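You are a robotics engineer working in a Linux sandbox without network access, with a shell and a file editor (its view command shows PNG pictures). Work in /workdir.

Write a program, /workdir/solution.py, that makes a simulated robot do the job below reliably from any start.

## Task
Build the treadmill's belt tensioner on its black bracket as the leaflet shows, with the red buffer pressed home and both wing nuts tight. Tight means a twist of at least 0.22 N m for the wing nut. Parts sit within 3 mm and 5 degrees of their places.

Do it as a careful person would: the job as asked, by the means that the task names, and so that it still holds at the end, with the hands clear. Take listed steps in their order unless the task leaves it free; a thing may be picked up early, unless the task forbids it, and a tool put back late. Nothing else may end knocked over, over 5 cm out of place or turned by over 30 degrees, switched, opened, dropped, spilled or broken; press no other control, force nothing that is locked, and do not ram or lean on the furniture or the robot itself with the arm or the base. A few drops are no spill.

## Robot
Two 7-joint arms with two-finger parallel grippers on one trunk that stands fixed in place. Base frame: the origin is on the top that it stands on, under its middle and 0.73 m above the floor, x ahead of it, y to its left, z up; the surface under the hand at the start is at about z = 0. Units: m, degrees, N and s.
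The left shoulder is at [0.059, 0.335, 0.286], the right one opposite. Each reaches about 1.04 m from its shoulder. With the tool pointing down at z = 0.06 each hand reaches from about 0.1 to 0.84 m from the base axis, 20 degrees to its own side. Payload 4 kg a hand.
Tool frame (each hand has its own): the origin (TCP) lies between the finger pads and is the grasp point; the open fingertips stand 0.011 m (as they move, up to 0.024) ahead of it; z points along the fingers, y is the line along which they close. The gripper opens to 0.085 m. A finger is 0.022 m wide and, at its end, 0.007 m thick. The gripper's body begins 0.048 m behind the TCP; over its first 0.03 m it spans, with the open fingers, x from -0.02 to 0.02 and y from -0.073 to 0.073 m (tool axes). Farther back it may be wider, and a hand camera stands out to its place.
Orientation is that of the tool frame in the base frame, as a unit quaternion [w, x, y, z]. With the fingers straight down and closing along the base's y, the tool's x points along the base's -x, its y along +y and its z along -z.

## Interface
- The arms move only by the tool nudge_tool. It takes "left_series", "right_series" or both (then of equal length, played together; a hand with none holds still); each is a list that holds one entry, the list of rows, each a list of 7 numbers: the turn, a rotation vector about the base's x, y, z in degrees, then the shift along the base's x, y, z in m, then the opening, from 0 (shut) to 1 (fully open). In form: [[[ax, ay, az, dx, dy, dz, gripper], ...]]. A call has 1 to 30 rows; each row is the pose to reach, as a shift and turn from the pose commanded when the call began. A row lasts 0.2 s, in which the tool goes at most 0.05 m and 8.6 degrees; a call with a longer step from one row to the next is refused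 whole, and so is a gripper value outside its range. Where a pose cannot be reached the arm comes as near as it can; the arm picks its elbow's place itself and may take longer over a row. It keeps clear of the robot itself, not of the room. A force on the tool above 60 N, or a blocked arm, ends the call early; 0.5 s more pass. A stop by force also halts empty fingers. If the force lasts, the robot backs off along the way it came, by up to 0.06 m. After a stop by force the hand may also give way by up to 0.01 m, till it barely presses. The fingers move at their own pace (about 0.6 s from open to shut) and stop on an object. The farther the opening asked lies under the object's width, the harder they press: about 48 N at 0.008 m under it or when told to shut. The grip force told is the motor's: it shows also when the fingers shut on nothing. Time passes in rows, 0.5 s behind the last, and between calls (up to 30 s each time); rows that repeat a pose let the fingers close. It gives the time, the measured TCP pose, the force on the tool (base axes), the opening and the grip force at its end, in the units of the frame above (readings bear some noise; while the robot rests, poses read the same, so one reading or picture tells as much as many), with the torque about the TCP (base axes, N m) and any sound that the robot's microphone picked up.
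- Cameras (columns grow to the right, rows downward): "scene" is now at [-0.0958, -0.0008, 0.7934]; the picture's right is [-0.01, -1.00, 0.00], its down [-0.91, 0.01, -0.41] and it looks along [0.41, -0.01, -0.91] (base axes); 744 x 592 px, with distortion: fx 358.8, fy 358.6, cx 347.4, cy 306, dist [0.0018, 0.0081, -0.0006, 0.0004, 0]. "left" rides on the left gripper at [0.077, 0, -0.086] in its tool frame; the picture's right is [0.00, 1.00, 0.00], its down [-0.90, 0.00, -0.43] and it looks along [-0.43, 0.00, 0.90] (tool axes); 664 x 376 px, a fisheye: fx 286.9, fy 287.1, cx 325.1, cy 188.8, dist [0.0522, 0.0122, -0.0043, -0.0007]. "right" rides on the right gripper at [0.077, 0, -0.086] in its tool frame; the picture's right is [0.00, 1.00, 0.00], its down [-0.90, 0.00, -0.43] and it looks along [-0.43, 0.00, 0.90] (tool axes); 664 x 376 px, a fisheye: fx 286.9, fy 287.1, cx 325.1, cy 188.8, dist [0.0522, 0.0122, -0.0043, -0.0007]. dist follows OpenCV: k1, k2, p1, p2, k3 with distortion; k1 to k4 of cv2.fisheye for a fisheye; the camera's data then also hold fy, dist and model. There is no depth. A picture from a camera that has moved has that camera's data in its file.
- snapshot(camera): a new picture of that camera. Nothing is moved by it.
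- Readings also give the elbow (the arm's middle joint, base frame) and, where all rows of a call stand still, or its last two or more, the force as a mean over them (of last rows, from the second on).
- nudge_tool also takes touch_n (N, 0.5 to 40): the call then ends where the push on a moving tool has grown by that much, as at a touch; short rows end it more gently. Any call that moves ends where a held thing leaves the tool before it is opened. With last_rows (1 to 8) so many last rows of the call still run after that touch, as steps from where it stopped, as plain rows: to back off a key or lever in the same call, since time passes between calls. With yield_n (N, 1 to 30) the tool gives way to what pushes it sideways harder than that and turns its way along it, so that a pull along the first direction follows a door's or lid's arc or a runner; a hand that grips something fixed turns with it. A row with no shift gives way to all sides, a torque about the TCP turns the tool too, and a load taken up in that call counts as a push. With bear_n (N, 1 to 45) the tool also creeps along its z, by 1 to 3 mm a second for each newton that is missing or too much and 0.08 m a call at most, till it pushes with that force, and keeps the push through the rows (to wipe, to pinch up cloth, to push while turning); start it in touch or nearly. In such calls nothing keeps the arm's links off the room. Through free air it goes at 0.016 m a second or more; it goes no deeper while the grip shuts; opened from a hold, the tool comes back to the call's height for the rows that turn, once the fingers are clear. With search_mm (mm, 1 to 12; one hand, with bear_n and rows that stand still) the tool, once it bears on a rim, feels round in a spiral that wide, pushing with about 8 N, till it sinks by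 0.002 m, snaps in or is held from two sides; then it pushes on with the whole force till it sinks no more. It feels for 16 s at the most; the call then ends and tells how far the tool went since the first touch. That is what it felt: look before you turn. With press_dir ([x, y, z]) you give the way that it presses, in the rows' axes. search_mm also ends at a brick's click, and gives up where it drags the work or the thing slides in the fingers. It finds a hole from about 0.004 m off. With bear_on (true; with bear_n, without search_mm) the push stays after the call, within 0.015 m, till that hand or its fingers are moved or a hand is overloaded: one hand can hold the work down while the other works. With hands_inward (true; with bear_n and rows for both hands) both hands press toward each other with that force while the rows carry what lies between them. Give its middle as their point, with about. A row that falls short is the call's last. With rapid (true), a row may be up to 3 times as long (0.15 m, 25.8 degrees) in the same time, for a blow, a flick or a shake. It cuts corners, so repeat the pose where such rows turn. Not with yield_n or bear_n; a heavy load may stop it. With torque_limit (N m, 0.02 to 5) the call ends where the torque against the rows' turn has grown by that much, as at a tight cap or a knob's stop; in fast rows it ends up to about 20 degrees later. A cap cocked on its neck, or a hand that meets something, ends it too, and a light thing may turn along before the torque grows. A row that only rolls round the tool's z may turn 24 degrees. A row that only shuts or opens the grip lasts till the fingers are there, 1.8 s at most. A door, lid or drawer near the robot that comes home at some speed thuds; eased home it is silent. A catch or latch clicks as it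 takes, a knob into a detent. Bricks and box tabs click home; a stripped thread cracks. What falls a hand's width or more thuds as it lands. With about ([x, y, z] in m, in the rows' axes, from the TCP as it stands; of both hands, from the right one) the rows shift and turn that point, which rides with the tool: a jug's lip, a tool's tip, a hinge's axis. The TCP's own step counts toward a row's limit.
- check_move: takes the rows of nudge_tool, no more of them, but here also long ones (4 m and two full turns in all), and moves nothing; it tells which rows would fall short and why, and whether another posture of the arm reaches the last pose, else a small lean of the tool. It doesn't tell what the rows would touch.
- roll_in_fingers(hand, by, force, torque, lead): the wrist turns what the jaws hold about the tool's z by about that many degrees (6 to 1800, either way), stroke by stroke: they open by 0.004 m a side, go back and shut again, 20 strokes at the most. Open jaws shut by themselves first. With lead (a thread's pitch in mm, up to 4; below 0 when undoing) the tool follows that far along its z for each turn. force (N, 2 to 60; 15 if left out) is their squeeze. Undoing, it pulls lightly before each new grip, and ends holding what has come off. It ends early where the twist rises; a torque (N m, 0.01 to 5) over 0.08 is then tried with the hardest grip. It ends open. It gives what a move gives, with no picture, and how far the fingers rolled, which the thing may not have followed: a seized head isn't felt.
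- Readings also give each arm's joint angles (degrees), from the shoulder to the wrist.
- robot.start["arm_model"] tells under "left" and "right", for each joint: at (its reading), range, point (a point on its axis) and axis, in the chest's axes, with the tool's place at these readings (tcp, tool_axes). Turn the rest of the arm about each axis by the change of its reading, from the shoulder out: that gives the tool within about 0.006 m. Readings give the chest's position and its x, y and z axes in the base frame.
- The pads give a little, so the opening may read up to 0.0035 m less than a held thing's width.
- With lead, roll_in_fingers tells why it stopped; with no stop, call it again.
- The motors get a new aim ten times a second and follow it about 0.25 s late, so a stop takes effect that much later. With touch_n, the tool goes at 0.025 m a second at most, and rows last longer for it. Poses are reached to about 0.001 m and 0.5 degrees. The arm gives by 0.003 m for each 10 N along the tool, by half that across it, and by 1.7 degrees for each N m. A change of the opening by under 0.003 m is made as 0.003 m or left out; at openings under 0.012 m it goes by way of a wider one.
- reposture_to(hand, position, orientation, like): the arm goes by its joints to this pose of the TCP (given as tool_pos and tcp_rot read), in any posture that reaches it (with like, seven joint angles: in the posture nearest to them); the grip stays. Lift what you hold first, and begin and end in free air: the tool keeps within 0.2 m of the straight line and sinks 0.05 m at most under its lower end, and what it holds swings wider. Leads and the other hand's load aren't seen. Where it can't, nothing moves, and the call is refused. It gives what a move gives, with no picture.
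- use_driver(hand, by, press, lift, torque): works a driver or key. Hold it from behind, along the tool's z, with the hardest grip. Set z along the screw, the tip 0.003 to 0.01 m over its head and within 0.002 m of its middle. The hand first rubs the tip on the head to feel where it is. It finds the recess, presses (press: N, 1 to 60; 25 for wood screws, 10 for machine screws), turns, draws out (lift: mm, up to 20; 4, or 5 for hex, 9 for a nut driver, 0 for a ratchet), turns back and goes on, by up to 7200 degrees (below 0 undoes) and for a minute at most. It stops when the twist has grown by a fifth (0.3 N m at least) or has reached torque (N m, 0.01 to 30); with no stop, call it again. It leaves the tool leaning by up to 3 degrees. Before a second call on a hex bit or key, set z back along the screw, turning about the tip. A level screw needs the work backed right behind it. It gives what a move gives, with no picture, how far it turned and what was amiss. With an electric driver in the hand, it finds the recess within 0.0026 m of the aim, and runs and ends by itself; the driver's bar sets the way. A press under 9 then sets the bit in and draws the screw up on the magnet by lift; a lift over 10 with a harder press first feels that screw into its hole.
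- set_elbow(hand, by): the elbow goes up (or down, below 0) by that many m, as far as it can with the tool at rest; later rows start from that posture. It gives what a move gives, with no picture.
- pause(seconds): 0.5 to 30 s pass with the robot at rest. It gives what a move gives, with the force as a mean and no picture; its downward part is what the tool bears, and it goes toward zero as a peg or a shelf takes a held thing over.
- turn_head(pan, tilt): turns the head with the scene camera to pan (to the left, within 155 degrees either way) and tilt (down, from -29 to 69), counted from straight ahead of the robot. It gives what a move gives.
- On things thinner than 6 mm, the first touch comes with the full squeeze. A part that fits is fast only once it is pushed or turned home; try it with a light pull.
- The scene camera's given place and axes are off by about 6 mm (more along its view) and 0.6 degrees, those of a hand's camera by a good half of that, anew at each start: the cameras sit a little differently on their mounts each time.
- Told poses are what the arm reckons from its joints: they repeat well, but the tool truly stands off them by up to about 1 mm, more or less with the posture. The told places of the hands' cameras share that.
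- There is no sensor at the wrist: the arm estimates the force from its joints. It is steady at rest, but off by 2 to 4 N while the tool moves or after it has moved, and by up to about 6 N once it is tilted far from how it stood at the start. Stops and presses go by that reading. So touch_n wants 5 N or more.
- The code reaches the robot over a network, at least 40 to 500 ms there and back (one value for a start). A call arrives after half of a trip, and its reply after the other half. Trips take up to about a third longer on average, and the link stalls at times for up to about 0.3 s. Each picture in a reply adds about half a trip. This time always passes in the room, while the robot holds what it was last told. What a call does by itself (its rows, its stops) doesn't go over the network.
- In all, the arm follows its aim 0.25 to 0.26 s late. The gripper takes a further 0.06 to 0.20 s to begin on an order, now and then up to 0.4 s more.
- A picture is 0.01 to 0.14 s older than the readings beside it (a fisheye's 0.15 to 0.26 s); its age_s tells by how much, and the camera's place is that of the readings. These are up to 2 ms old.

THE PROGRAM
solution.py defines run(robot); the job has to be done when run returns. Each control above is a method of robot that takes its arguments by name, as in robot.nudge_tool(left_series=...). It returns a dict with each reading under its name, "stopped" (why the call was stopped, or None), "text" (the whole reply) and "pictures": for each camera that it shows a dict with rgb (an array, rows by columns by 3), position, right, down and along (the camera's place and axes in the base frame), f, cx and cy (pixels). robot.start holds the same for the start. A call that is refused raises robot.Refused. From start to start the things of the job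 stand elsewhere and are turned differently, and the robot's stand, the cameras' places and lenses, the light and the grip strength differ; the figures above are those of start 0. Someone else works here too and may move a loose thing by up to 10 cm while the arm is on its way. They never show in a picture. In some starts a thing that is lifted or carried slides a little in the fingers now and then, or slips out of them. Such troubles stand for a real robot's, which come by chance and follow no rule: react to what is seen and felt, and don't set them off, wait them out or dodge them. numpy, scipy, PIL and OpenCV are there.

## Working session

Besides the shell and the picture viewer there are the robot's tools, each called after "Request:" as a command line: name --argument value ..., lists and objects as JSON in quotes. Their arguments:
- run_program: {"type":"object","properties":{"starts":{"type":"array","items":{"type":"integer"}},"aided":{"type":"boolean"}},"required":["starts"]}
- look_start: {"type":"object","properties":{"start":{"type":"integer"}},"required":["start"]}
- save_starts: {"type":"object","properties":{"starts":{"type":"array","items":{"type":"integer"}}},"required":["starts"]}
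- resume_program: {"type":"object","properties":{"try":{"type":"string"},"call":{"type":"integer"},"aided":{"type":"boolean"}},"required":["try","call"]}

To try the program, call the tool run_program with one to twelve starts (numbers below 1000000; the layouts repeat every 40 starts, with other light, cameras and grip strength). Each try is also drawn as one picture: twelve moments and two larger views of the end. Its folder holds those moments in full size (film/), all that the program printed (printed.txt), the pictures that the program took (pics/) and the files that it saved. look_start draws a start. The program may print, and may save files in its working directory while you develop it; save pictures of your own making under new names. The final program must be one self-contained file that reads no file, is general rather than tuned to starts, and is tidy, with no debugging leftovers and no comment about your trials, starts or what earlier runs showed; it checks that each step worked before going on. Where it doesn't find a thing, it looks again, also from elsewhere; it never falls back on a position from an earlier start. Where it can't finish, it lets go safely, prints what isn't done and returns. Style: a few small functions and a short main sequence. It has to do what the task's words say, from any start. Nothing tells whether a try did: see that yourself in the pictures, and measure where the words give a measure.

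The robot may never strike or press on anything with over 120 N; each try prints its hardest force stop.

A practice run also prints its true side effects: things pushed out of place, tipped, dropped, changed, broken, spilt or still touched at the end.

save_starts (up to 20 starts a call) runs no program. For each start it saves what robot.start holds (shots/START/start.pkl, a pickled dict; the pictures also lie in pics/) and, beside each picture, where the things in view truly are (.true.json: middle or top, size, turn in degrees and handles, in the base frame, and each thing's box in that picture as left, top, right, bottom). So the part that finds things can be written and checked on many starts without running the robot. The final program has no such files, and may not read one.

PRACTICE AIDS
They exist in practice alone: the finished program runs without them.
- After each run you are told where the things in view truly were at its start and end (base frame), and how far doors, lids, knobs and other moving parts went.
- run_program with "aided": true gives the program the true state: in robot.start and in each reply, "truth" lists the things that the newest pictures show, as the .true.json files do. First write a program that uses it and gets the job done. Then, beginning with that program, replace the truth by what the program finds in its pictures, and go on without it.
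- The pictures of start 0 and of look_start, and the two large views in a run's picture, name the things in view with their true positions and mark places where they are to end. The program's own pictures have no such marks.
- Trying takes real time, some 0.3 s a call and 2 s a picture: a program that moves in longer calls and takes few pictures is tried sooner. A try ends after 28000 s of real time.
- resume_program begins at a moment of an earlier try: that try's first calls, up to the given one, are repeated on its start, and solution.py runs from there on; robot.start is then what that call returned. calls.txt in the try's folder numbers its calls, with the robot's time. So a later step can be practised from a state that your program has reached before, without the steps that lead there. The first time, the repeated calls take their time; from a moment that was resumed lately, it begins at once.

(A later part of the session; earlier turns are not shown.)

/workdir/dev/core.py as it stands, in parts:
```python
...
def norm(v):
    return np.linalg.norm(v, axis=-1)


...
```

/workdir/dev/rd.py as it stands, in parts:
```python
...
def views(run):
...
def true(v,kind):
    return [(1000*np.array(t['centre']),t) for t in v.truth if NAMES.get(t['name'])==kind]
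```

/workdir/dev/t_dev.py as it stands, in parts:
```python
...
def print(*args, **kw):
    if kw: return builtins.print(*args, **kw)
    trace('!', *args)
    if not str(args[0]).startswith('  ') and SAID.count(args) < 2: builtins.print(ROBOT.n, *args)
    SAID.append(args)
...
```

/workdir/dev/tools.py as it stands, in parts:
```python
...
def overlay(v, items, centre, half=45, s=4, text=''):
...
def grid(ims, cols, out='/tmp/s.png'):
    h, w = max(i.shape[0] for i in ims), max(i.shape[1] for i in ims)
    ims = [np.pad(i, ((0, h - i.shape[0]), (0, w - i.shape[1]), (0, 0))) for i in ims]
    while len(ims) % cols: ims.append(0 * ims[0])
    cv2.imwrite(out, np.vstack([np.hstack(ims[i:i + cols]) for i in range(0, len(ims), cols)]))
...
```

```bash
cd /workdir && cat src/i_plan.py; cat dev/t_log.py dev/t_dev.py dev/build.sh dev/tr.sh dev/ins.sh dev/tools.py dev/rd.py
```

```text
# --------------------------------------------------------------------------------------------- planning

Step = namedtuple("Step", "kind base x z entry straddle")
STEPS = [  # where each part sits on its base, how far above that it engages, and the opening that presses it
    Step("bush", "bracket", 0, 0, 20, 13), Step("buffer", "bracket", 50, 0, 21, 0), Step("arm", "bracket", 0, 8, 14, 22),
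    Step("washer", "bracket", 0, 22, 21, 13), Step("nut", "bracket", 0, 26, 17, None),
    Step("spacer", "arm", 95, 12, 40, 13), Step("bearing", "arm", 95, 24, 28, 14), Step("pulley", "arm", 95, 24, 9, 34),
    Step("bearing", "arm", 95, 43, 9, 14), Step("washer", "arm", 95, 52, 22, 13), Step("nut", "arm", 95, 56, 18, None),
    Step("guide", "bracket", 138, 0, 25, 0),
]
HUB, PITCH = 10, 1.25

Faces = namedtuple("Faces", "width low high tips headings places", defaults=(range(0, 360, 15), (0,)))
WING_TIPS = Faces(39, 11, 18, 6.5, (90, 270))
FACES = {  # where a part can be held: how wide it is between which heights, and how far down the fingertips go
    "bush": [Faces(18, 8, 22, 9), Faces(30, 0, 8, 1)], "buffer": [Faces(16, 8, 23, 9), Faces(26, 0, 8, 1)],
    "washer": [Faces(25, 0, 4, 0.5)], "spacer": [Faces(18, 0, 12, 1.5)], "bearing": [Faces(30, 0, 9, 5)],
    "pulley": [Faces(55, 0, 28, 0.5)],
    "arm": [Faces(36, 0, 12, 1.5, (0, 180), (-5, 5, 15, 25, 40, 55, 70, 105))],
    "nut": [Faces(16, 0, HUB, 2, (0, 180)), WING_TIPS],
    "guide": [Faces(72, 32, 62, 37, (0, 180)), Faces(72, 0, 30, 5, (0, 180)), Faces(18, 32, 62, 37, (90, 270))],
}
Hold = namedtuple("Hold", "cost grip width")
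Goals = namedtuple("Goals", "poses costs lean on_seat")


def covered(faces, poses):
    """How long a stretch of the faces lies between the pads, for poses of the faces in the tool frame."""
    lines = list(product((-1, 1), (-1.4, 0, 1.4), np.linspace(faces.low, faces.high, 9)))
    points = apply(poses, [(x, side * faces.width / 2, z) for side, x, z in lines])
    behind = fingertip(faces.width) - points[..., 2]
    inside = (abs(points[..., 0]) < 10.7) & (behind > 0.2) & (behind < 36)
    return inside.reshape(-1, 2, 27).mean(2).min(1) * (faces.high - faces.low)


def holds_on(faces, part, hand, relief):
    """The ways of taking a part by some faces; the fingers go as far down as their surroundings allow."""
    middle = (faces.low + faces.high) / 2
    frames = chain(part.pose, [pose((x, 0, 0)) for x in faces.places], [rot_z(a) for a in faces.headings])
    roll = wrap(2 * heading(frames[0, 2])) / 2 if faces is WING_TIPS and abs(part.pose[2, 2]) < 0.7 else 0
    ways = chain(pose((0, 0, middle), (0, 0, np.clip(roll, -22, 22))), [rot_y(a) for a in range(0, 360, 10)],
                 [pose((x, 0, middle - faces.tips - fingertip(faces.width))) for x in (0, -3.5, 3.5, -7, 7)])
    tools, frames = chain(frames, ways), np.repeat(frames, len(ways), 0)
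    keep = (lean_of(tools) < 62) & np.isfinite(hand.strain(tools))
    tools, frames = tools[keep], frames[keep]
    upward = UP - tools[:, :3, 1] * tools[:, 2:3, 1]
    for most in (2, 2, 2, 2, 4, 8):
        lack = np.clip(0.4 - relief.room(tools, closing_fingers(faces.width), 2), 0, most)
        tools[:, :3, 3] += lack[:, None] * upward / upward[:, 2:]
    rests = inv(tools) @ frames
    stretch = covered(faces, rests)
    costs = (40 / np.clip(stretch, 0.1, 14) + 0.4 * abs(apply(rests, (0, 0, middle))[:, 0]) + 30 * (faces is WING_TIPS)
             + 0.1 * norm(apply(tools, (0, 0, 18)) - part.middle) + hand.strain(tools) + hand.strain(lifted(tools, 90)))
    keep = (stretch > 2) & np.isfinite(costs)
    costs = costs[keep] + relief.crowding(tools[keep], faces.width)
    return [Hold(cost, inv(tool) @ part.pose, faces.width) for cost, tool in zip(costs, tools[keep]) if cost < np.inf]


def seat_goals(step, seat, lean):
    """The poses in which a part may be let go on its seat."""
    yaws = {"arm": [0], "guide": [0, 180]}.get(step.kind, range(0, 360, 15))
    drops = [drop + (step.entry - HUB) * (step.kind == "nut") for drop in (0, 2, 4.5, 8, 12)]
    drops = [drop for drop in drops if drop < step.entry - 3.5]
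    poses = chain([lifted(seat, drop) for drop in drops], [rot_z(yaw) for yaw in yaws])
    return Goals(poses, 2.0 * np.repeat(drops, len(yaws)), lean, True)


def board_goals(part, turns, board, fitters, relief):
    """The poses, turned in one of these ways, in which a part may be laid on the board for a hand that can fit it."""
    spots = apply(board, list(product(range(-230, 350, 20), range(-50, 210, 20), [-8])))
    strains = np.min([hand.strain(chain([pose(spot) for spot in spots], upright_tool(0, 0, 25))) for hand in fitters], 0)
    poses = chain([pose(spot) for spot in spots], [resting(part.shape, turn, 0) for turn in turns])
    costs = np.repeat(strains + norm(spots - apply(board, (55, 130, 0))) / 15, len(turns))
    costs += 0.8 * angle_between(poses[:, :3, 2], UP)
    on_board = (BOARD.solids[0].distance(apply(inv(board) @ poses, part.shape.corners[::5]) * (1, 1, 0) - 12 * UP) < 0).all(1)
    keep = on_board & np.isfinite(costs)
    poses, costs = poses[keep], costs[keep]
    costs += np.where(relief.room(poses, part.shape.points, 14) > -0.5, 0, np.inf)
    costs += 15 * (relief.room(poses, part.shape.points, 30) < -0.5)
    best = [k for k in np.argsort(costs)[:4000] if costs[k] < np.inf]
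    return Goals(poses[best], costs[best], 66, False)


def best_goals(hand, hold, goals, relief, slack=0):
    """The best few of the goals for a part that is held in this way, with their costs."""
    tools = goals.poses @ inv(hold.grip)
    costs = goals.costs + hand.strain(tools) + hand.strain(lifted(tools, 80))
    if goals.on_seat:
        costs += 1.5 * np.maximum(norm((apply(tools, (0, 0, 18)) - goals.poses[:, :3, 3])[:, :2]) - 16, 0)
    best = np.argsort(costs)
    best = best[np.isfinite(costs[best]) & (lean_of(tools[best]) < goals.lean)]
    best = best[relief.room(tools[best], hull(hold.width)[1][::5], 7) > 3][:120]
    costs = costs[best] + relief.crowding(lifted(tools[best], slack), hold.width)
    return [(costs[k], goals.poses[best[k]]) for k in np.argsort(costs)[:4] if costs[k] < np.inf]


def ranked_plans(hands, holds, goals, relief):
    """The cheapest ways of taking a part to one of the goals, as (cost, hand, hold, goal)."""
    plans = []
    for hand, extra in hands.items() if len(goals.poses) else ():
        leans = [np.degrees(np.arccos(min((goals.poses[:, 2, :3] @ -hold.grip[2, :3]).max(), 1))) for hold in holds[hand]]
        order = np.argsort([hold.cost + 2 * (lean / 12) ** 2 for hold, lean in zip(holds[hand], leans)])
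        found = ((holds[hand][k], cost, goal) for k in [k for k in order if leans[k] < goals.lean][:250]
                 for cost, goal in best_goals(hand, holds[hand][k], goals, relief)[:1])
        plans += [(extra + hold.cost + cost, hand, hold, goal) for hold, cost, goal in islice(found, 25)]
    return sorted(plans, key=lambda plan: plan[0])


def shoves(hand, part, relief):
    """Yields ways of pushing a part to a freer place with the shut fingers, as (cost, hand, first pose, last pose)."""
    for way, turn, lean, length in product(range(0, 360, 20), (90, -90), (0, 20, -20), (25, 45)):
        frame = pose(part.middle) @ rot_z(way)
        ahead, aside, _ = apply(inv(frame) @ part.pose, part.shape.points).T
        steps = [pose(share * length * frame[:3, 0]) for share in np.linspace(0, 1, 8)]
        behind = pose((ahead[abs(aside) < 16].min() - 12, 0, 0), (lean, 0, 0))
        tools = chain(steps, frame @ behind @ upright_tool(0, 0, fingertip(0), turn))
        drop = relief.room(tools, hull(0)[0], 2).min() - 1.5
        tools, places = lifted(tools, -drop), chain(steps[2:], part.pose)
        floors = relief.room(places, part.shape.points, 0)
        if drop > 0 and floors.min() > -1.5 and floors[-1] < 3 and relief.room(tools, hull(0)[1], 14).min() > 3:
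            crowded = sum(relief.room(places[-1], part.shape.points, margin) < -1.5 for margin in (4, 7, 14, 30))
            yield hand.strain(tools).max() + 15 * crowded + length / 10, hand, tools[0], tools[-1]


def sights(hand, part, relief):
    """Pairs of poses from which a hand can have a close look at a part, best first."""
    leans = [rot_x(0)] + [rot_z(a) @ rot_x(lean) @ rot_z(-a) for lean in (18, 36) for a in range(0, 360, 45)]
    tools = chain(pose(part.middle), leans, [rot_z(yaw) @ DOWN for yaw in range(0, 360, 30)],
                  [pose((-50, 0, -distance)) for distance in (100, 130, 170)])
    pairs = tools[:, None] @ [pose((0, side * (50 + 0.4 * part.shape.radius), 0)) for side in (-1, 1)]
    costs = hand.strain(pairs).mean(1) + norm(tools[:, :3, 3] - part.middle) / 8
    return [pairs[k] for k in np.argsort(costs) if costs[k] < np.inf and relief.is_well_clear(pairs[k], hand.points()).all()]
import pickle, time, os
np.set_printoptions(suppress=True, precision=2, linewidth=170)
class Logged:
    """Development only: records every call and reply."""
    def __init__(self, robot):
        self.robot, self.start, self.Refused = robot, robot.start, robot.Refused
        self.file = open('calls.pkl', 'wb'); self.truth = {}; self.n = 0; self.clock = 0
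        self.note('start', {}, dict(robot.start))
    def note(self, name, args, reply):
        pickle.dump((name, args, reply), self.file); self.file.flush()
        if isinstance(reply, dict):
            self.clock = reply.get('clock', self.clock)
            for t in reply.get('truth') or []:
                self.truth[(t['name'], round(t['centre'][0], 2), round(t['centre'][1], 2))] = t
    def __getattr__(self, name):
        def call(**args):
            self.n += 1
            try: reply = getattr(self.robot, name)(**args)
            except self.Refused as e:
                print('REFUSED', name, e); self.note(name, args, str(e)); raise
            self.note(name, args, dict(reply))
            if name == 'check_move' and 'short' in reply['text']: print('   check:', reply['text'][:150].replace('\n', ' '))
            if reply.get('stopped') and 'as much as was asked' not in reply['stopped']: print('   STOP', self.n, name, reply['stopped'][:200])
            return reply
        return call
ROBOT = None
def short(x):
    if isinstance(x, np.ndarray) and x.shape == (4, 4):
        return '<' + short(x[:3, 3]) + ' ' + short(turn_of(x)) + '>'
    if isinstance(x, np.ndarray): return ','.join(f'{v:.1f}' for v in x)
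    return f'{x:.2f}' if isinstance(x, (float, np.floating)) else str(x)
TRACE = open('trace.txt', 'w')
TRACES = open('trace.pkl', 'wb')
def trace(*args, **more):
    pickle.dump((ROBOT.n, [a if isinstance(a, (str, float, int, np.ndarray, np.floating)) else str(a) for a in args], more), TRACES); TRACES.flush()
    print(f'{ROBOT.n} {ROBOT.clock:.0f}s', *map(short, args), file=TRACE, flush=True)
import builtins, traceback
SAID = []
def print(*args, **kw):
    if kw: return builtins.print(*args, **kw)
    trace('!', *args)
    if not str(args[0]).startswith('  ') and SAID.count(args) < 2: builtins.print(ROBOT.n, *args)
    SAID.append(args)
plain_run = run
def run(robot):
    global ROBOT
    ROBOT = Logged(robot); t0 = time.time()
    try: plain_run(ROBOT)
    except Exception as e: print('CRASH', repr(e)); traceback.print_exc(file=TRACE)
    finally: trace('end real', time.time() - t0, 'cpu', time.process_time())

plain_fetch = Job.fetch
def fetch(self, step):
    trace('fetch', step.kind, board=self.board, loose=[(p.kind, p.pose) for p in self.loose], fitted=[(p.kind, p.pose) for p in self.fitted])
    return plain_fetch(self, step)
Job.fetch = fetch
#!/bin/bash
cd /workdir
python3 - "$@" <<'PY'
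import sys, glob
parts = [open(f).read().strip('\n') for f in sorted(glob.glob('src/*.py'))]
core = '\n\n\n'.join(parts) + '\n'
open('dev/core.py', 'w').write(core)
open('solution.py', 'w').write(core + ''.join('\n\n' + open(f'dev/{t}.py').read() for t in sys.argv[1:]))
PY
python3 -m py_compile solution.py && wc -l solution.py
#!/bin/bash
# tr.sh RUN FROM TO [pattern to drop]
awk -v a=$2 -v b=$3 '$1>=a && $1<=b' /workdir/runs/$1/trace.txt | grep -v "check:" | grep -vE "${4:-XXXX}" | cut -c1-${W:-170}
#!/bin/bash
# compact view of insertions: ins.sh RUN FROM TO
awk -v a=$2 -v b=$3 '$1>=a && $1<=b' /workdir/runs/$1/trace.txt | python3 -c "
import sys,re
out=''
for l in sys.stdin:
    w=l.split(); k=w[2]
    if k=='plan': out+=f'\n{w[0]} {w[3][0]} w{w[5]} {float(w[7]):.0f}>{float(w[9]):.0f}'
    elif k=='grip': out+=f' g{w[3][:-1]}'
    elif k=='held': out+=f' {w[3]} {w[4][1:]} q{w[6]}/{w[9]}'+(' SLID '+w[7]+' '+w[8] if float(w[9])>float(w[6])+.15 else '')
    elif k=='base': out+=f' base{w[3][1:]},{w[4].split(\",\")[2][:-1]}'
    elif k=='peck': out+=f' k{w[4].split(\",\")[2]}'
    elif k=='push': out+=f' push{w[3].split(\",\")[2]}'
    elif k=='laid': out+=' laid'
    elif k=='shove': out+=' SHOVE'
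    elif k=='press': out+=f' P{w[3]}:{float(w[4]):.1f}'
    elif k=='FITTED': out+=' OK'
    elif k=='survey': out+=' [survey]'
    elif k=='!' and 'check:' not in l and 'torque grew' not in l: out+=' !'+(' '.join(w[3:])[:60] if 'STOP' not in l else 'STOP '+l.split(':',1)[1][:28].strip())
print(out)
"
import sys, pickle, time
sys.path.insert(0, '/workdir/dev')
from core import *
import core
core.trace = lambda *a, **k: None
np.set_printoptions(suppress=True, precision=2, linewidth=170)
def load(run, name='log.pkl'):
    return pickle.load(open(f'/workdir/runs/{run}/{name}', 'rb'))
def err(mount):
    E = inv(MOUNT) @ mount
    return np.r_[E[:3, 3], turn_of(E)]
def show(T):
    return f'{T[:3, 3]} tilt {angle_between(T[:3, 2], UP):.1f} az {heading(T[:3, 2]):.0f} yaw {heading(T[:3, 0]):.1f}'
def overlay(v, items, centre, half=45, s=4, text=''):
    c = np.round(v.project(np.array(centre, float))).astype(int)
    im = cv2.getRectSubPix((v.rgb[:, :, ::-1] * 255).astype(np.uint8), (2 * half + 1, 2 * half + 1), (float(c[0]), float(c[1])))
    im = cv2.resize(im, None, fx=s, fy=s, interpolation=cv2.INTER_CUBIC)
    for shape, T in items:
        for u in (v.outline(shape, T)[1] - c + half + .5) * s - .5:
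            cv2.circle(im, tuple(int(k) for k in np.round(u)), 1 if s > 2.5 else 0, (255, 0, 255), -1)
    cv2.putText(im, text, (3, 13), 0, 0.45, (0, 255, 255), 1)
    return im
def grid(ims, cols, out='/tmp/s.png'):
    h, w = max(i.shape[0] for i in ims), max(i.shape[1] for i in ims)
    ims = [np.pad(i, ((0, h - i.shape[0]), (0, w - i.shape[1]), (0, 0))) for i in ims]
    while len(ims) % cols: ims.append(0 * ims[0])
    cv2.imwrite(out, np.vstack([np.hstack(ims[i:i + cols]) for i in range(0, len(ims), cols)]))
def calls(run, name='calls'):
    out = []
    with open(f'/workdir/runs/{run}/{name}.pkl', 'rb') as f:
        while True:
            try: out.append(pickle.load(f))
            except EOFError: return out
"""Views of a logged run, with truth."""
from data import *
def views(run):
    C=calls(run); out=[]
    for n,(name,args,r) in enumerate(C):
        if isinstance(r,dict) and 'left_finger_gap' in r: last=r
        if name=='snapshot':
            h=args['camera']; gap=1000*last[h+'_finger_gap']
            v=View(r['pictures'][h],gap); v.n,v.hand,v.gap,v.truth=n,h,gap,r.get('truth') or []; v.force=last[h+'_finger_force']; out.append(v)
    f=f'/tmp/mounts_{run}.pkl'
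    if os.path.exists(f): M=pickle.load(open(f,'rb'))
    else:
        M={h:find_mount([v for v in out if v.hand==h and v.gap>84][:4]) for h in('left','right')}; pickle.dump(M,open(f,'wb'))
    for v in out: v.mount=M[v.hand]
    return out
def true(v,kind):
    return [(1000*np.array(t['centre']),t) for t in v.truth if NAMES.get(t['name'])==kind]
```

```bash
cd /workdir && for r in 50 54 63; do echo "== $r"; dev/ins.sh 019_start$r 0 9999 | cut -c1-330 | tail -n 12; done; cat dev/e12.py dev/e16.py dev/data.py
```

```text
== 50
 [survey]
39 l w30 0>0 g30.1 bush 0.2,0.0,-0.3 q0.67/0.69 base1.0,-0.1,-0.3,0.1 k0.2 P9:0.5 OK
69 r w16 10>10 g12.5 buffer 0.0,-0.1,-0.0 q0.62/0.56 base-0.8,-0.3,-0.3,-0.1 k2.4 push2.2 push2.1 P9:2.3 P25:2.3 P40:1.0 OK
100 r w36 7>10 g35.8 arm 0.5,-0.1,-0.8 q0.80/0.80 base-0.3,0.3,-0.2,0.1 k13.5 k15.7 k15.4 k15.4 k15.2 k15.7 k15.1 k15.4 k15.2 k14.9 k15.1 k14.8 k14.8 k14.7 k15.0 k14.8 k15.0 k15.1 k14.8 arm 0.5,-0.0,-0.9 q0.78/0.78 base-0.0,0.1,-0.1,0.1 k13.7 k15.2 k15.2 k14.9 k15.2 k14.9 k10.0 push4.9 push2.5 P9:5.1 P25:1.2 P40:1.2 OK
189 r w25 0>0 g23.0 washer -0.0,0.1,-0.0 q0.78/0.74 base-0.1,-0.2,0.1,-0.3 k0.4 P9:0.6 OK
216 r w39 23>43 g29.4 !nut: the fingers did not get hold of the nut
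229 r w39 33>33 g29.4 !nut: the fingers did not get hold of the nut
242 r w39 29>33 g28.5 !nut: the fingers did not get hold of the nut !nut: the nut is no longer where it was [survey] !nut: the nut is no longer where it was [survey]
323 l w39 30>33 g28.8 !nut: the fingers did not get hold of the nut
336 l w39 31>33 g31.4 !nut: the fingers did not get hold of the nut
349 l w39 32>33 !STOP the held thing left the too g30.4 !nut: the fingers did not get hold of the nut
362 l w39 31>33 !STOP the held thing left the too g30.1 !nut: the fingers did not get hold of the nut !Not done: nut, spacer, bearing, pulley, bearing, washer, nut
== 54
 [survey]
39 r w18 8>30 g17.6 bush 0.3,0.2,-0.4 q0.65/0.75 laid
58 r w18 0>0 g16.7 bush -0.2,0.0,-0.2 q0.77/0.81 base0.3,-0.1,-0.2,-0.0 k-0.1 P9:-1.0 OK
85 r w16 0>0 g12.4 buffer -0.2,0.2,-0.0 q0.64/0.62 base0.7,0.4,-0.4,-0.1 k2.1 push2.0 push1.9 P9:1.4 P25:0.2 OK
115 r w36 0>0 g36.0 arm 0.1,-0.1,-1.6 q0.63/0.45 base-0.0,-0.9,0.0,0.3 k13.8 k13.6 k5.3 push5.1 push4.1 P9:5.2 P25:-0.4 P40:-0.5 OK
150 r w25 0>0 g24.8 !STOP the held thing left the too !washer: the right hand was stopped on its way [survey]
195 l w25 0>0 g24.8 washer 0.3,0.4,-0.0 q0.65/0.77 base-0.1,2.9,-0.0,-0.3 k0.4 P9:0.3 OK
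222 l w39 24>43 g27.5 !nut: the fingers did not get hold of the nut !nut: the nut is no longer where it was [survey] !nut: the nut is no longer where it was [survey] !nut: the nut is no longer where it was [survey] !nut: the nut is no longer where it was [survey] !nut: the nut is no longer where it was [survey] !nut: the nut is 
== 63
 [survey]
37 l w18 10>10 g17.9 bush 0.3,-0.4,-0.2 q0.81/0.84 base0.3,0.2,-0.7,0.0 k0.6 P9:0.8 P25:0.6 OK
71 l w16 10>10 g12.5 buffer -0.1,-0.3,-0.0 q0.50/0.65 base0.1,0.3,-0.4,-0.1 k22.5 k22.3 k2.9 push2.5 push2.3 P9:3.0 P25:3.0 P40:1.6 OK
111 l w36 16>20 g36.0 arm 0.5,0.9,-0.8 q0.82/0.86 laid
132 r w36 10>10 g36.0 arm -0.1,-0.2,-0.8 q0.71/0.71 base-0.8,-0.5,-0.1,0.3 k9.9 push8.2 push2.8 P9:4.0 P25:1.1 P40:1.1 OK
166 l w25 10>10 g23.2 washer 0.4,0.0,-0.1 q0.74/0.72 base0.2,0.7,0.3,-0.5 k1.2 P9:0.7 OK SHOVE !nut: the nut could not be taken as it lay
209 l w39 24>43 !STOP the held thing left the too g27.2 !nut: the fingers did not get hold of the nut !nut: the nut is no longer where it was [survey] !nut: the nut is no longer where it was [survey] !nut: the nut is no longer where it was [survey] !nut: the nut is no longer where it was [survey] !nut: the nut is no longer where
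from tools import *
ims=[]
for a in sys.argv[1:]:
    run,n=a.split(':'); C=calls(run); r=C[int(n)][2]
    p=next(iter(r['pictures'].values())); im=p['rgb'][:,:,::-1]
    im=cv2.resize(im[120:376,197:453].copy(),None,fx=2.5,fy=2.5,interpolation=cv2.INTER_CUBIC); cv2.putText(im,a,(3,15),0,.5,(0,255,255)); ims.append(im)
grid(ims,3)
from tools import *
for run in sys.argv[1:]:
    print(run,[n for n,c in enumerate(calls(run)) if c[0]=='snapshot'][8:40])
from tools import *
import glob, os
NAMES = {'pivot bush': 'bush', 'stop buffer': 'buffer', 'swing arm': 'arm', 'axle spacer': 'spacer', 'idler pulley': 'pulley', 'belt guide': 'guide', 'wing nut': 'nut', 'thick washer': 'washer', 'ball bearing': 'bearing'}
RUNS = sorted(r.split('/')[-1] for r in glob.glob('/workdir/runs/014_*'))
def dataset(run):
    d = load(run, 'data.pkl'); cache_file = f'/tmp/mounts_{run}.pkl'
    if os.path.exists(cache_file): mounts = pickle.load(open(cache_file, 'rb'))
    else:
        mounts = {h: find_mount([View(p, g) for tag, n, p, g, _ in d['log'] if tag == 'survey' and n == h]) for h in ('left', 'right')}
        pickle.dump(mounts, open(cache_file, 'wb'))
    views = [(tag, View(p, g, mounts[n])) for tag, n, p, g, _ in d['log']]
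    d['survey'] = [v for tag, v in views if tag == 'survey']
    close = [(tag, v) for tag, v in views if tag != 'survey']
    d['close'] = [(a[0][0], a[0][1], [a[1], b[1]]) for a, b in zip(close[::2], close[1::2])]
    d['parts'] = [(NAMES[t['name']], 1000 * np.array(t['centre']), t) for t in d['truth'] if t['name'] in NAMES]
    d['mounts'] = mounts
    return d
```

```bash
cd /workdir && W=220 dev/tr.sh 019_start54 205 300 | head -30; W=220 dev/tr.sh 019_start63 185 270 | head -30;  W=220 dev/tr.sh 019_start50 205 335 | head -50
```

```text
206 336s held washer <0.3,0.4,-0.0 -0.1,0.2,-0.0> 0.65 <0.9,3.1,-3.5 0.8,-0.3,-0.0> 0.77
206 336s base <-0.1,2.9,-0.0 0.0,-0.0,-0.3> 0.67
208 341s peck 0.0,0.0 -0.3,0.1,0.4 -1.4,-0.7,4.4 24.80
213 349s press 9 0.29 -0.4,-0.1,2.5 12.40 
215 351s FITTED washer
215 351s fetch nut
220 356s inspect left nut <314.5,-72.8,17.0 85.3,44.2,65.7> <316.7,-72.4,17.7 90.8,46.1,65.1> 0.71
222 362s plan left 119.38 39 lean 24.29 then 43.00 <375.8,-90.9,12.6 27.5,5.8,56.0>
223 362s before grip 1.7,0.6,-0.0 0.61
225 365s down 0.4,-0.2,-2.1 0.2,-0.5,2.6
226 367s grip 27.50 1.5,1.5,8.5 True 1.8,-1.8,3.4
228 370s ! nut: the fingers did not get hold of the nut
228 370s fetch nut
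233 376s inspect left nut <318.4,-71.8,17.7 91.0,45.4,64.5> <313.7,-71.6,8.0 75.5,58.6,58.6> 0.48
233 376s ! nut: the nut is no longer where it was
261 410s survey <248.8,-44.2,17.0 0.0,-0.0,-90.1> guide [ 207. -450.    9.] pulley [ 291. -300.   23.] bearing [ 218. -320.   22.] bearing [ 384. -319.   21.] spacer [162. -17.   6.] washer [ 378. -244.   19.] nut [ 445.
261 410s fetch nut
266 437s inspect left nut <311.7,-69.2,13.0 77.0,55.5,55.5> <314.6,-71.0,12.2 76.1,57.3,57.3> 0.54
266 437s ! nut: the nut is no longer where it was
294 472s survey <248.8,-44.2,17.0 0.0,-0.0,-90.1> guide [ 207. -450.    9.] pulley [ 290. -300.   23.] bearing [ 219. -319.   22.] bearing [ 384. -319.   21.] spacer [163. -18.   8.] washer [ 378. -245.   19.] nut [ 445.
294 472s fetch nut
188 360s press 9 0.72 0.2,0.8,2.9 12.80 
190 362s FITTED washer
190 362s fetch nut
195 368s inspect right nut <333.9,466.8,12.5 63.5,105.9,102.6> <334.0,468.7,17.2 25.8,101.0,85.5> 0.76
199 381s shove left 2.66 <335.9,506.5,34.7 179.3,15.7,-0.0> <340.3,481.9,34.7 179.3,15.7,-0.0>
202 388s ! nut: the nut could not be taken as it lay
202 388s fetch nut
207 394s inspect left nut <337.6,448.0,17.2 25.8,101.0,85.5> <340.0,450.1,18.1 17.9,108.0,90.0> 0.74
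209 400s plan left 127.96 39 lean 23.72 then 43.00 <376.4,211.6,12.6 5.4,32.4,120.0>
210 400s before grip 1.5,0.6,-0.0 0.62
212 403s down 0.5,-0.5,-2.2 -1.3,-0.7,-0.5
213 406s !    STOP 213 nudge_tool stopped in row 3 (left hand): the held thing left the tool; the commanded pose is now the measured one
213 406s grip 27.20 -1.7,-0.6,-1.6 False -0.7,3.8,3.2
215 408s ! nut: the fingers did not get hold of the nut
215 408s fetch nut
220 414s inspect left nut <341.5,450.7,18.1 15.9,109.0,91.5> <345.7,450.6,17.0 30.1,110.0,110.0> 0.49
220 414s ! nut: the nut is no longer where it was
248 451s survey <249.4,305.4,17.0 0.0,0.0,-90.1> guide [103.  36.  31.] pulley [100. 198.  14.] bearing [220.  31.  21.] bearing [385.  30.  21.] spacer [170. 267.  10.] washer [380. 105.  19.] nut [457. 205.  17.] nut [
248 451s fetch nut
255 483s inspect right nut <342.9,451.9,8.0 35.7,105.8,105.8> <337.8,449.8,11.4 45.2,97.8,97.8> 0.50
255 483s ! nut: the nut is no longer where it was
207 341s press 9 0.60 0.5,0.7,-0.6 13.10 
209 344s FITTED washer
209 344s fetch nut
214 349s inspect right nut <354.6,83.7,17.0 15.7,-119.3,-119.3> <351.9,83.9,17.5 -35.5,125.7,123.6> 0.78
216 356s plan right 114.28 39 lean 23.15 then 43.00 <345.3,24.0,12.6 14.6,26.1,88.0>
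217 356s before grip -0.2,0.9,-0.0 0.65
219 359s down -0.1,-0.4,-2.0 0.8,-0.1,1.6
220 360s grip 29.40 -2.0,1.0,10.0 True -1.2,2.5,4.2
222 364s ! nut: the fingers did not get hold of the nut
222 364s fetch nut
227 370s inspect right nut <351.7,84.9,17.5 35.8,-125.7,-123.7> <352.9,80.0,17.4 5.7,-114.7,-103.8> 0.78
229 376s plan right 113.50 39 lean 32.77 then 33.00 <349.0,0.8,12.6 -8.5,-39.6,-168.5>
230 376s before grip -0.7,0.8,-0.0 0.66
232 379s down -0.7,0.2,-2.1 1.0,0.2,1.4
233 382s grip 29.40 -4.8,0.2,8.0 True -2.8,2.0,2.2
235 385s ! nut: the fingers did not get hold of the nut
235 385s fetch nut
240 391s inspect right nut <352.2,80.8,17.4 5.5,-114.8,-103.9> <358.3,75.9,17.0 5.8,-109.4,-105.9> 0.74
242 398s plan right 105.48 39 lean 28.54 then 33.00 <349.1,0.7,12.6 -8.3,-39.2,-166.5>
243 398s before grip 0.4,0.6,-0.0 0.71
245 400s down -0.3,-0.2,-2.2 0.9,0.6,0.8
246 402s grip 28.50 2.0,3.0,6.7 True 1.2,2.5,3.4
248 405s ! nut: the fingers did not get hold of the nut
248 405s fetch nut
253 412s inspect right nut <358.7,76.5,17.0 6.5,-109.1,-105.4> <359.7,73.8,11.3 23.5,-114.6,-114.6> 0.54
253 412s ! nut: the nut is no longer where it was
281 450s survey <199.7,55.2,17.0 0.0,-0.0,-90.0> guide [  22. -202.   31.] pulley [ 249. -187.   23.] bearing [ 335. -219.   21.] bearing [ 170. -219.   22.] spacer [118. -20.   6.] washer [ 330. -145.   19.] nut [340. -
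281 450s fetch nut
288 478s inspect left nut <359.9,74.4,11.2 24.5,-113.8,-113.8> <362.3,72.1,9.3 43.9,-119.9,-109.4> 0.41
288 478s ! nut: the nut is no longer where it was
316 512s survey <199.7,55.2,17.0 0.0,-0.0,-90.0> guide [  22. -202.   31.] pulley [ 249. -186.   23.] bearing [ 170. -219.   22.] bearing [ 334. -219.   21.] spacer [118. -20.   6.] washer [ 330. -144.   19.] nut [341. -
316 512s fetch nut
321 536s inspect left nut <346.2,-85.0,17.2 82.6,-39.7,-12.2> <346.4,-86.6,17.0 81.8,-38.2,-16.6> 0.73
323 543s plan left 106.96 39 lean 29.86 then 33.00 <325.2,5.7,12.6 25.1,17.5,96.8>
324 543s before grip -0.7,-0.6,-0.0 0.66
326 546s down 0.3,-0.1,-2.1 -1.2,2.0,3.0
327 547s grip 28.80 -2.5,-1.1,10.6 True -0.4,-2.6,4.0
329 551s ! nut: the fingers did not get hold of the nut
329 551s fetch nut
334 558s inspect left nut <345.7,-87.2,17.0 82.3,-37.0,-15.3> <348.7,-82.3,17.1 83.2,-37.4,-14.8> 0.76
```

```bash
cd /workdir && cat > dev/e20.py <<'E'
from rd import *
ims=[]
for a in sys.argv[1:]:
    run,ns=a.split(':'); V=views(run)
    for n in map(int,ns.split(',')):
        v=min(V,key=lambda v:abs(v.n-n))
        t=min(true(v,'nut'),key=lambda t:norm(t[0]-v.tool[:3,3]))
        print(run,v.n,t[0],{k:t[1][k] for k in t[1] if k not in('name','centre','box')})
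        ims.append(overlay(v,[],t[0],half=40,s=4,text=f'{run[-2:]} {v.n}'))
grid(ims,5)
E
export OMP_NUM_THREADS=1; dev/py e20.py 019_start54:218,220,223,231,233 019_start63:205,207,210,218,220 019_start50:238,240,243,251,253
```

```text
019_start54 218 [325. -76.  17.] {'size': [0.04, 0.016, 0.02], 'yaw': 70.0, 'tilt': 90, 'foot_top_z': [0.003, 0.03]}
019_start54 220 [325. -76.  17.] {'size': [0.04, 0.016, 0.02], 'yaw': 70.0, 'tilt': 90, 'foot_top_z': [0.003, 0.03]}
019_start54 223 [325. -76.  17.] {'size': [0.04, 0.016, 0.02], 'yaw': 70.0, 'tilt': 90, 'foot_top_z': [0.003, 0.03]}
019_start54 231 [325. -74.  16.] {'size': [0.04, 0.016, 0.02], 'yaw': 74.0, 'tilt': 123, 'foot_top_z': [0.004, 0.028]}
019_start54 233 [325. -74.  16.] {'size': [0.04, 0.016, 0.02], 'yaw': 74.0, 'tilt': 123, 'foot_top_z': [0.004, 0.028]}
019_start63 205 [347. 457.  17.] {'size': [0.04, 0.016, 0.02], 'yaw': 144.0, 'tilt': 90, 'foot_top_z': [0.003, 0.03]}
019_start63 207 [347. 457.  17.] {'size': [0.04, 0.016, 0.02], 'yaw': 144.0, 'tilt': 90, 'foot_top_z': [0.003, 0.03]}
019_start63 210 [347. 457.  17.] {'size': [0.04, 0.016, 0.02], 'yaw': 144.0, 'tilt': 90, 'foot_top_z': [0.003, 0.03]}
019_start63 218 [350. 459.  16.] {'size': [0.04, 0.016, 0.02], 'yaw': 145.0, 'tilt': 123, 'foot_top_z': [0.004, 0.028]}
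019_start63 220 [350. 459.  16.] {'size': [0.04, 0.016, 0.02], 'yaw': 145.0, 'tilt': 123, 'foot_top_z': [0.004, 0.028]}
019_start50 238 [355.  84.  17.] {'size': [0.04, 0.016, 0.02], 'yaw': -157.0, 'tilt': 90, 'foot_top_z': [0.003, 0.03]}
019_start50 240 [355.  84.  17.] {'size': [0.04, 0.016, 0.02], 'yaw': -157.0, 'tilt': 90, 'foot_top_z': [0.003, 0.03]}
019_start50 243 [355.  84.  17.] {'size': [0.04, 0.016, 0.02], 'yaw': -157.0, 'tilt': 90, 'foot_top_z': [0.003, 0.03]}
019_start50 251 [356.  83.  16.] {'size': [0.04, 0.016, 0.02], 'yaw': -157.0, 'tilt': 123, 'foot_top_z': [0.004, 0.028]}
019_start50 253 [356.  83.  16.] {'size': [0.04, 0.016, 0.02], 'yaw': -157.0, 'tilt': 123, 'foot_top_z': [0.004, 0.028]}
```

View /tmp/s.png

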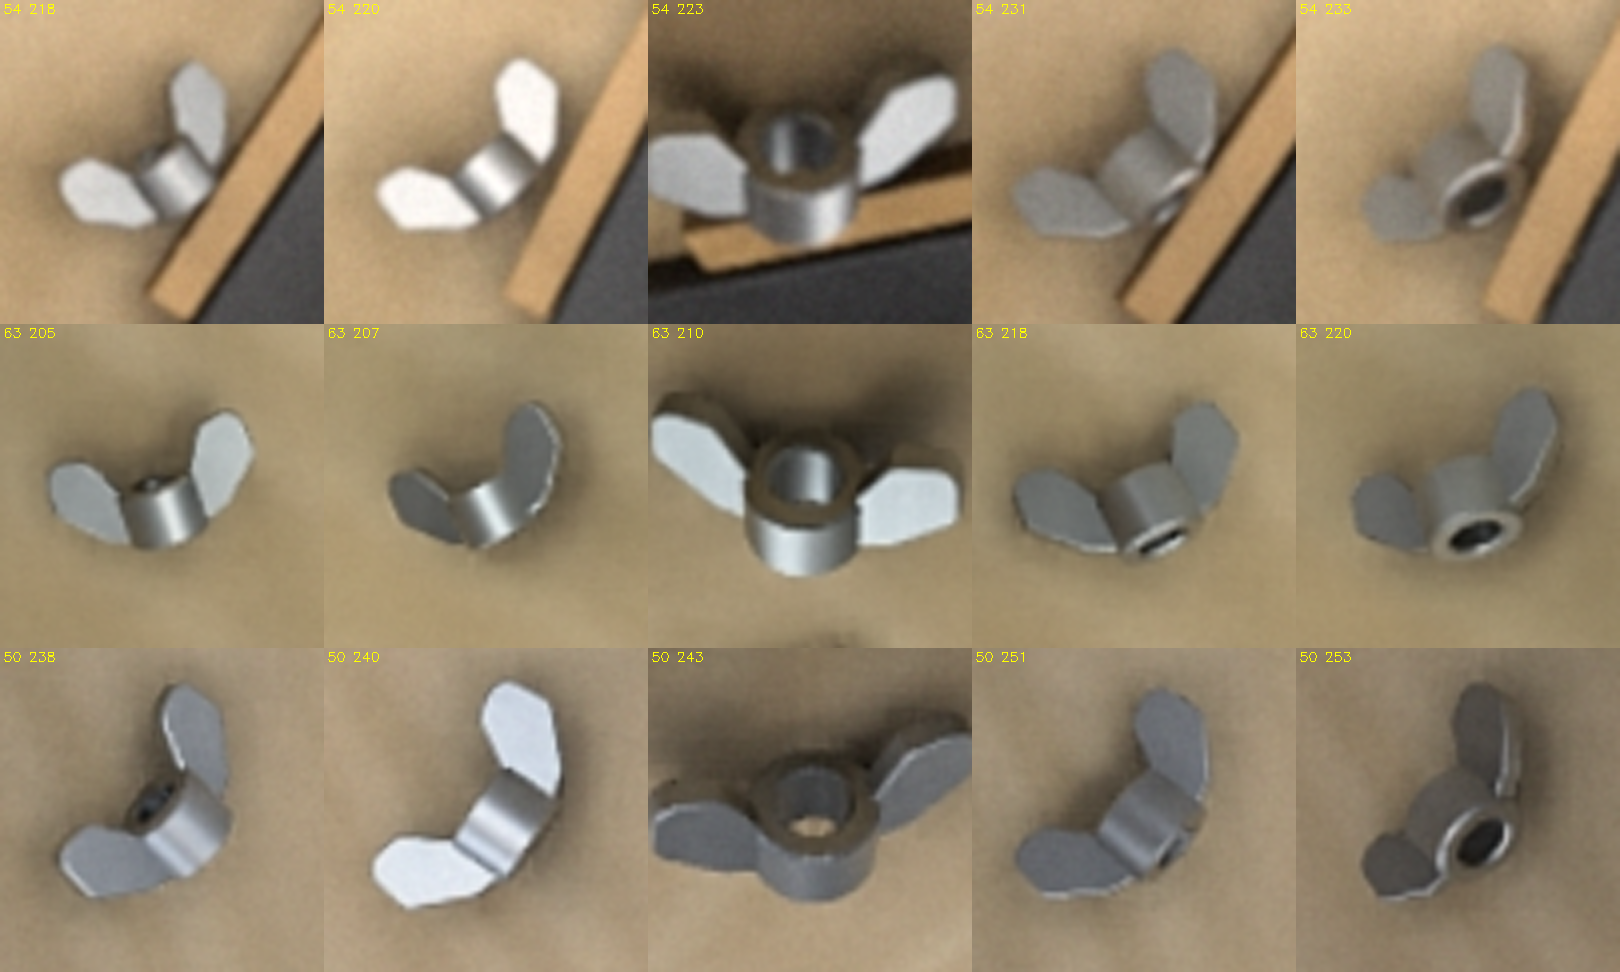

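```bash
cd /workdir && tail -qn1 runs/019_*/trace.txt; for r in 51 42 75; do echo "== $r"; dev/ins.sh 019_start$r 0 9999 | cut -c1-300 | tail -n +6 | head -n 16; done
```

```text
773 1393s end real 2248.90 cpu 159.96
370 621s end real 978.37 cpu 126.53
1001 1592s end real 2657.38 cpu 199.83
470 809s end real 1146.73 cpu 230.26
420 813s end real 1166.27 cpu 204.75
848 1576s end real 2576.48 cpu 167.10
== 51
199 r w25 0>0 g23.1 washer 0.2,0.3,-0.1 q0.77/0.78 base-0.4,0.5,-0.0,-0.1 k-0.3 P9:-0.4 OK SHOVE !nut: the nut could not be taken as it lay
238 l w39 23>43 !STOP the held thing left the too g20.8 !nut: the fingers did not get hold of the nut !nut: the nut is no longer where it was [survey]
284 l w16 0>0 g15.8 nut -1.7,0.0,0.0 q0.65/0.67 base0.9,1.2,-0.2,-0.2 k10.2 k10.0 k10.0 k10.0 k10.1 k10.0 k10.0 k9.7 k9.9 k9.7 k9.6 k9.8 k9.5 k9.6 k-0.3 OK
399 r w18 0>0 g16.8 spacer 0.4,-1.1,-0.2 q0.67/0.79 base-1.7,1.9,-0.3,-0.2 k0.0 P9:0.2 OK
429 l w30 0>0 g29.0 bearing -0.2,-0.1,-0.2 q0.64/0.74 base0.6,1.2,-0.3,-0.2 k25.4 push9.2 push0.7 P9:12.8 P25:5.5 P40:-11.2 !bearing: the bearing is not at home on its pin [survey]
488 l w30 0>0 g30.0 bearing -0.7,-0.2,-0.1 q0.63/0.68 base0.1,0.1,0.1,-1.0 k37.7 k35.2 k34.7 k34.7 k34.7 k34.7 k34.6 k34.6 k34.7 k34.6 k34.4 k34.7 k34.4 k34.5 k34.6 k34.5 k34.3 k34.4 k34.3 bearing 0.1,-0.1,-0.1 q0.66/0.68 base2.0,-0.3,0.1,0.1 k34.2 k34.1 k34.1 k34.0 k34.1 k34.1 k34.1 k34.0 k33.9 k34
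642 l w30 0>0 g29.7 bearing -0.3,0.1,-0.2 q0.61/0.69 base0.5,0.1,0.1,-0.1 k33.5 k33.8 k33.7 k33.5 k33.8 k33.5 k33.7 k33.4 k33.5 k33.5 k33.6 k33.7 k33.2 k33.3 k33.2 k33.2 k33.2 k33.3 k33.0 bearing -0.1,0.0,-0.2 q0.63/0.70 base0.2,-0.2,0.1,0.3 k33.1 k32.8 k32.8 k32.6 k32.7 k32.6 k32.6 k32.5 k32.4 k32.
796 l w30 0>0 g29.0 bearing 0.1,0.4,-0.0 q0.66/0.68 base0.3,0.3,0.1,0.2 k32.9 k32.9 k32.8 k32.8 k32.7 k32.8 k32.7 k32.6 k32.7 k33.0 k32.7 k32.6 k32.8 k32.7 k32.5 k32.8 k32.7 k32.5 k32.4 bearing 0.5,-0.1,-0.0 q0.62/0.62 base-0.1,-0.1,0.1,-0.1 k32.5 k32.4 k32.4 k32.0 k32.2 k32.0 k32.0 k32.0 k31.9 k32.
== 42
155 l w25 0>0 g23.2 washer 0.0,0.1,-0.1 q0.77/0.75 base0.4,0.3,-0.0,-0.1 k0.3 P9:0.3 OK
182 l w16 0>0 g16.0 nut 0.2,-0.0,-0.0 q0.80/0.78 base0.1,-0.2,-0.0,0.1 k0.3 OK
267 l w18 0>0 g16.8 spacer 0.0,0.4,-0.1 q0.72/0.80 base0.9,0.2,-0.2,0.3 k0.6 P9:1.0 P25:0.8 OK
296 l w30 0>0 g29.1 bearing 0.2,-0.2,-0.0 q0.78/0.75 base0.1,-0.2,-0.2,0.1 k23.5 push7.5 push0.5 P9:1.2 P25:0.9 P40:0.9 OK
327 l w55 0>0 g54.9 pulley 0.1,-0.1,0.7 q0.71/0.54 base0.7,0.2,-0.0,0.4 k1.6 P9:0.7 OK
354 l w30 0>0 g29.7 bearing 0.3,-0.4,-0.1 q0.76/0.77 base0.1,0.1,0.3,-0.1 k6.9 k5.4 k5.1 k4.8 k4.9 k4.6 k5.8 k6.4 k5.9 k3.9 push3.8 push2.5 P9:5.1 P25:0.8 OK
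402 l w25 0>0 g24.9 washer 0.4,-0.3,-0.1 q0.80/0.79 base0.1,0.1,0.2,0.1 k1.5 P9:0.1 OK
429 l w39 30>33 g38.4 !STOP the held thing left the too !nut: the fingers did not get hold of the nut
443 l w16 0>0 g16.0 nut -0.3,-0.1,-0.1 q0.78/0.75 base-0.2,0.0,0.2,0.1 k0.0 !nut: the wing nut does not get tight
562 l w16 0>0 g16.0 !STOP the held thing left the too !nut: the left hand was stopped on its way [survey] !nut: the nut is no longer where it was [survey] !nut: the nut is no longer where it was [survey] !nut: the nut is no longer where it was [survey] !nut: the nut is no longer where it was [survey
== 75
166 l w39 1>63 g38.8 nut -0.0,-0.3,0.6 q0.75/0.78 laid
185 l w16 0>0 g16.0 nut -0.8,-0.0,-0.1 q0.74/0.79 base-0.2,0.0,-0.1,0.2 k0.7 OK
270 l w18 0>0 g16.8 spacer -0.6,-0.0,-0.1 q0.76/0.79 base0.6,0.1,-0.3,-0.3 k-1.4 P9:0.3 OK
298 l w30 0>0 g28.7 bearing -0.9,0.6,-0.1 q0.80/0.81 base0.3,-0.1,-0.3,0.2 k29.0 k25.9 k25.8 k25.8 k25.1 push7.1 push1.2 P9:0.4 OK
335 l w55 0>0 g54.7 pulley 0.1,0.8,0.3 q0.70/0.56 base-0.2,-0.2,-0.1,-0.7 k10.1 k10.2 k10.3 k10.0 k10.2 k10.0 k1.7 P9:0.5 OK
374 l w30 0>0 g29.6 bearing 0.2,0.2,-0.3 q0.77/0.80 base0.3,0.4,0.1,-0.1 k4.7 k4.5 k4.6 k4.8 k4.7 k3.1 k3.1 k3.1 k3.9 k4.2 k4.3 k4.4 k3.6 k3.2 k2.7 k2.7 k3.5 k3.4 k3.3 bearing -0.3,-0.1,-0.1 q0.72/0.77 base-1.0,-0.4,-0.0,-0.4 k12.4 k11.5 k11.1 k10.8 k11.0 k3.0 k2.7 k3.8 k4.1 k3.3 k4.0 k4.2 k3.6 k3.4
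503 l w25 0>0 g24.8 washer 0.1,-0.0,-0.1 q0.80/0.79 base0.9,0.4,0.2,-0.1 k0.6 P9:0.1 OK
532 r w39 9>53 g38.8 nut -0.0,-0.2,0.1 q0.69/0.72 laid
551 r w16 0>0 g16.0 nut -0.6,0.1,0.0 q0.73/0.76 base-0.6,0.2,0.3,0.0 k0.7 !nut: the wing nut does not get tight !nut: the nut is no longer where it was [survey] !nut: the nut is no longer where it was [survey] !nut: no nut is to be seen [survey] !nut: no nut is to be seen [survey] !nut: no nut is to
```

```bash
cd /workdir && W=200 dev/tr.sh 019_start51 429 500 "peck 0.9|peck -" | head -24; cat > dev/e21.py <<'E'
from rd import *
run=sys.argv[1]; V=views(run); ims=[]; kind=sys.argv[2]
for n in map(int,sys.argv[3].split(',')):
    v=min(V,key=lambda v:abs(v.n-n))
    ts=true(v,'arm')
    for k in kind.split(','):
        print(v.n,k,[(t[0].round(1).tolist(),t[1].get('tilt'),t[1].get('yaw')) for t in true(v,k)])
    c=ts[0][0] if ts else v.tool[:3,3]
    ims.append(overlay(v,[],c,half=int(sys.argv[4]) if len(sys.argv)>4 else 90,s=2,text=f'{run[-2:]} {v.n}'))
grid(ims,4)
E
dev/py e21.py 019_start51 bearing,arm,spacer 436,439,455,458,461,464,470,473,476,484,486,489
```

```text
429 814s plan left 12.64 30 lean 0.00 then 0.01 <250.7,12.9,49.0 0.0,-0.0,-180.0>
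430 814s before grip -0.2,-0.6,-0.0 0.70
432 816s down -0.6,0.2,-1.0 -1.1,2.0,1.0
433 818s grip 29.00 -1.2,1.9,1.2 True -0.5,0.3,-0.8
440 824s held bearing <-0.2,-0.1,-0.2 0.9,0.5,-0.0> 0.64 <1.7,-2.2,-4.7 1.7,-1.1,-0.0> 0.74
440 824s base <0.6,1.2,-0.3 -0.0,0.0,-0.2> 0.76
442 831s peck 0.0,0.0 -0.1,-0.3,25.4 -0.5,-1.2,0.1 29.00
443 835s push 1.1,-2.1,9.2 -0.3,4.4,24.0 28.70
444 837s push 1.2,-2.4,0.7 -0.1,1.7,23.8 28.70
449 844s press 9 12.82 -1.2,2.5,-1.2 28.70 
450 847s press 25 5.52 0.5,1.7,0.9 28.70 
451 851s press 40 -11.18 -2.4,4.8,23.8 28.40 
453 856s ! bearing: the bearing is not at home on its pin
481 892s survey <249.6,104.7,17.0 0.0,-0.0,-89.9> guide [ 317. -185.   40.] pulley [152. -52.  18.] bearing [ 385. -169.   21.] washer [380. -94.  19.] nut [350. 267.  17.]
481 892s fetch bearing
486 909s inspect left bearing <385.4,-168.9,17.0 -0.0,-0.0,-40.3> <385.4,-169.3,17.0 0.0,-0.0,135.9> 0.94
488 913s plan left 13.11 30 lean 0.00 then 0.01 <251.5,12.4,48.7 -0.0,-0.0,119.8>
489 913s before grip 0.2,-0.5,-0.0 0.57
491 915s down -0.5,0.5,-0.4 -1.4,2.2,2.0
492 917s grip 30.00 -1.5,2.4,2.1 True -0.5,0.4,-0.2
499 924s held bearing <-0.7,-0.2,-0.1 0.0,0.7,0.0> 0.63 <2.6,0.5,-4.9 1.4,0.0,0.0> 0.68
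499 924s base <0.1,0.1,0.1 -0.0,-0.0,-1.0> 0.50
437 bearing [([225.0, 57.0, 154.0], 0, -71.0), ([385.0, -169.0, 22.0], 0, -90.0)]
437 arm [([252.0, 60.0, 62.0], 0, -90.0)]
437 spacer [([251.0, 12.0, 43.0], 0, 36.0)]
440 bearing [([250.0, 13.0, 129.0], 0, -71.0), ([385.0, -169.0, 22.0], 0, -90.0)]
440 arm [([252.0, 60.0, 62.0], 0, -90.0)]
440 spacer [([251.0, 12.0, 43.0], 0, 36.0)]
458 bearing [([251.0, 11.0, 86.0], 2, -74.0), ([385.0, -169.0, 22.0], 0, -90.0)]
458 arm [([251.0, 57.0, 68.0], 6, -90.0)]
458 spacer [([251.0, 8.0, 54.0], 6, 36.0)]
458 bearing [([251.0, 11.0, 86.0], 2, -74.0), ([385.0, -169.0, 22.0], 0, -90.0)]
458 arm [([251.0, 57.0, 68.0], 6, -90.0)]
458 spacer [([251.0, 8.0, 54.0], 6, 36.0)]
461 bearing [([251.0, 11.0, 86.0], 2, -74.0), ([385.0, -169.0, 22.0], 0, -90.0)]
461 arm [([251.0, 57.0, 68.0], 6, -90.0)]
461 spacer [([251.0, 8.0, 54.0], 6, 36.0)]
464 bearing [([251.0, 11.0, 86.0], 2, -74.0), ([385.0, -169.0, 22.0], 0, -90.0)]
464 arm [([251.0, 57.0, 68.0], 6, -90.0)]
464 spacer [([251.0, 8.0, 54.0], 6, 36.0)]
472 bearing [([251.0, 11.0, 86.0], 2, -74.0), ([385.0, -169.0, 22.0], 0, -90.0)]
472 arm [([251.0, 57.0, 68.0], 6, -90.0)]
472 spacer [([251.0, 8.0, 54.0], 6, 36.0)]
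472 bearing [([251.0, 11.0, 86.0], 2, -74.0), ([385.0, -169.0, 22.0], 0, -90.0)]
472 arm [([251.0, 57.0, 68.0], 6, -90.0)]
472 spacer [([251.0, 8.0, 54.0], 6, 36.0)]
475 bearing [([251.0, 11.0, 86.0], 2, -74.0), ([385.0, -169.0, 22.0], 0, -90.0)]
475 arm [([251.0, 57.0, 68.0], 6, -90.0)]
475 spacer [([251.0, 8.0, 54.0], 6, 36.0)]
484 bearing [([251.0, 11.0, 86.0], 2, -74.0), ([385.0, -169.0, 22.0], 0, -90.0)]
484 arm [([251.0, 57.0, 68.0], 6, -90.0)]
484 spacer [([251.0, 8.0, 54.0], 6, 36.0)]
486 bearing [([251.0, 11.0, 86.0], 2, -74.0), ([385.0, -169.0, 22.0], 0, -90.0)]
486 arm [([251.0, 57.0, 68.0], 6, -90.0)]
486 spacer [([251.0, 8.0, 54.0], 6, 36.0)]
489 bearing [([251.0, 11.0, 86.0], 2, -74.0), ([385.0, -169.0, 22.0], 0, -90.0)]
489 arm [([251.0, 57.0, 68.0], 6, -90.0)]
489 spacer [([251.0, 8.0, 54.0], 6, 36.0)]
```

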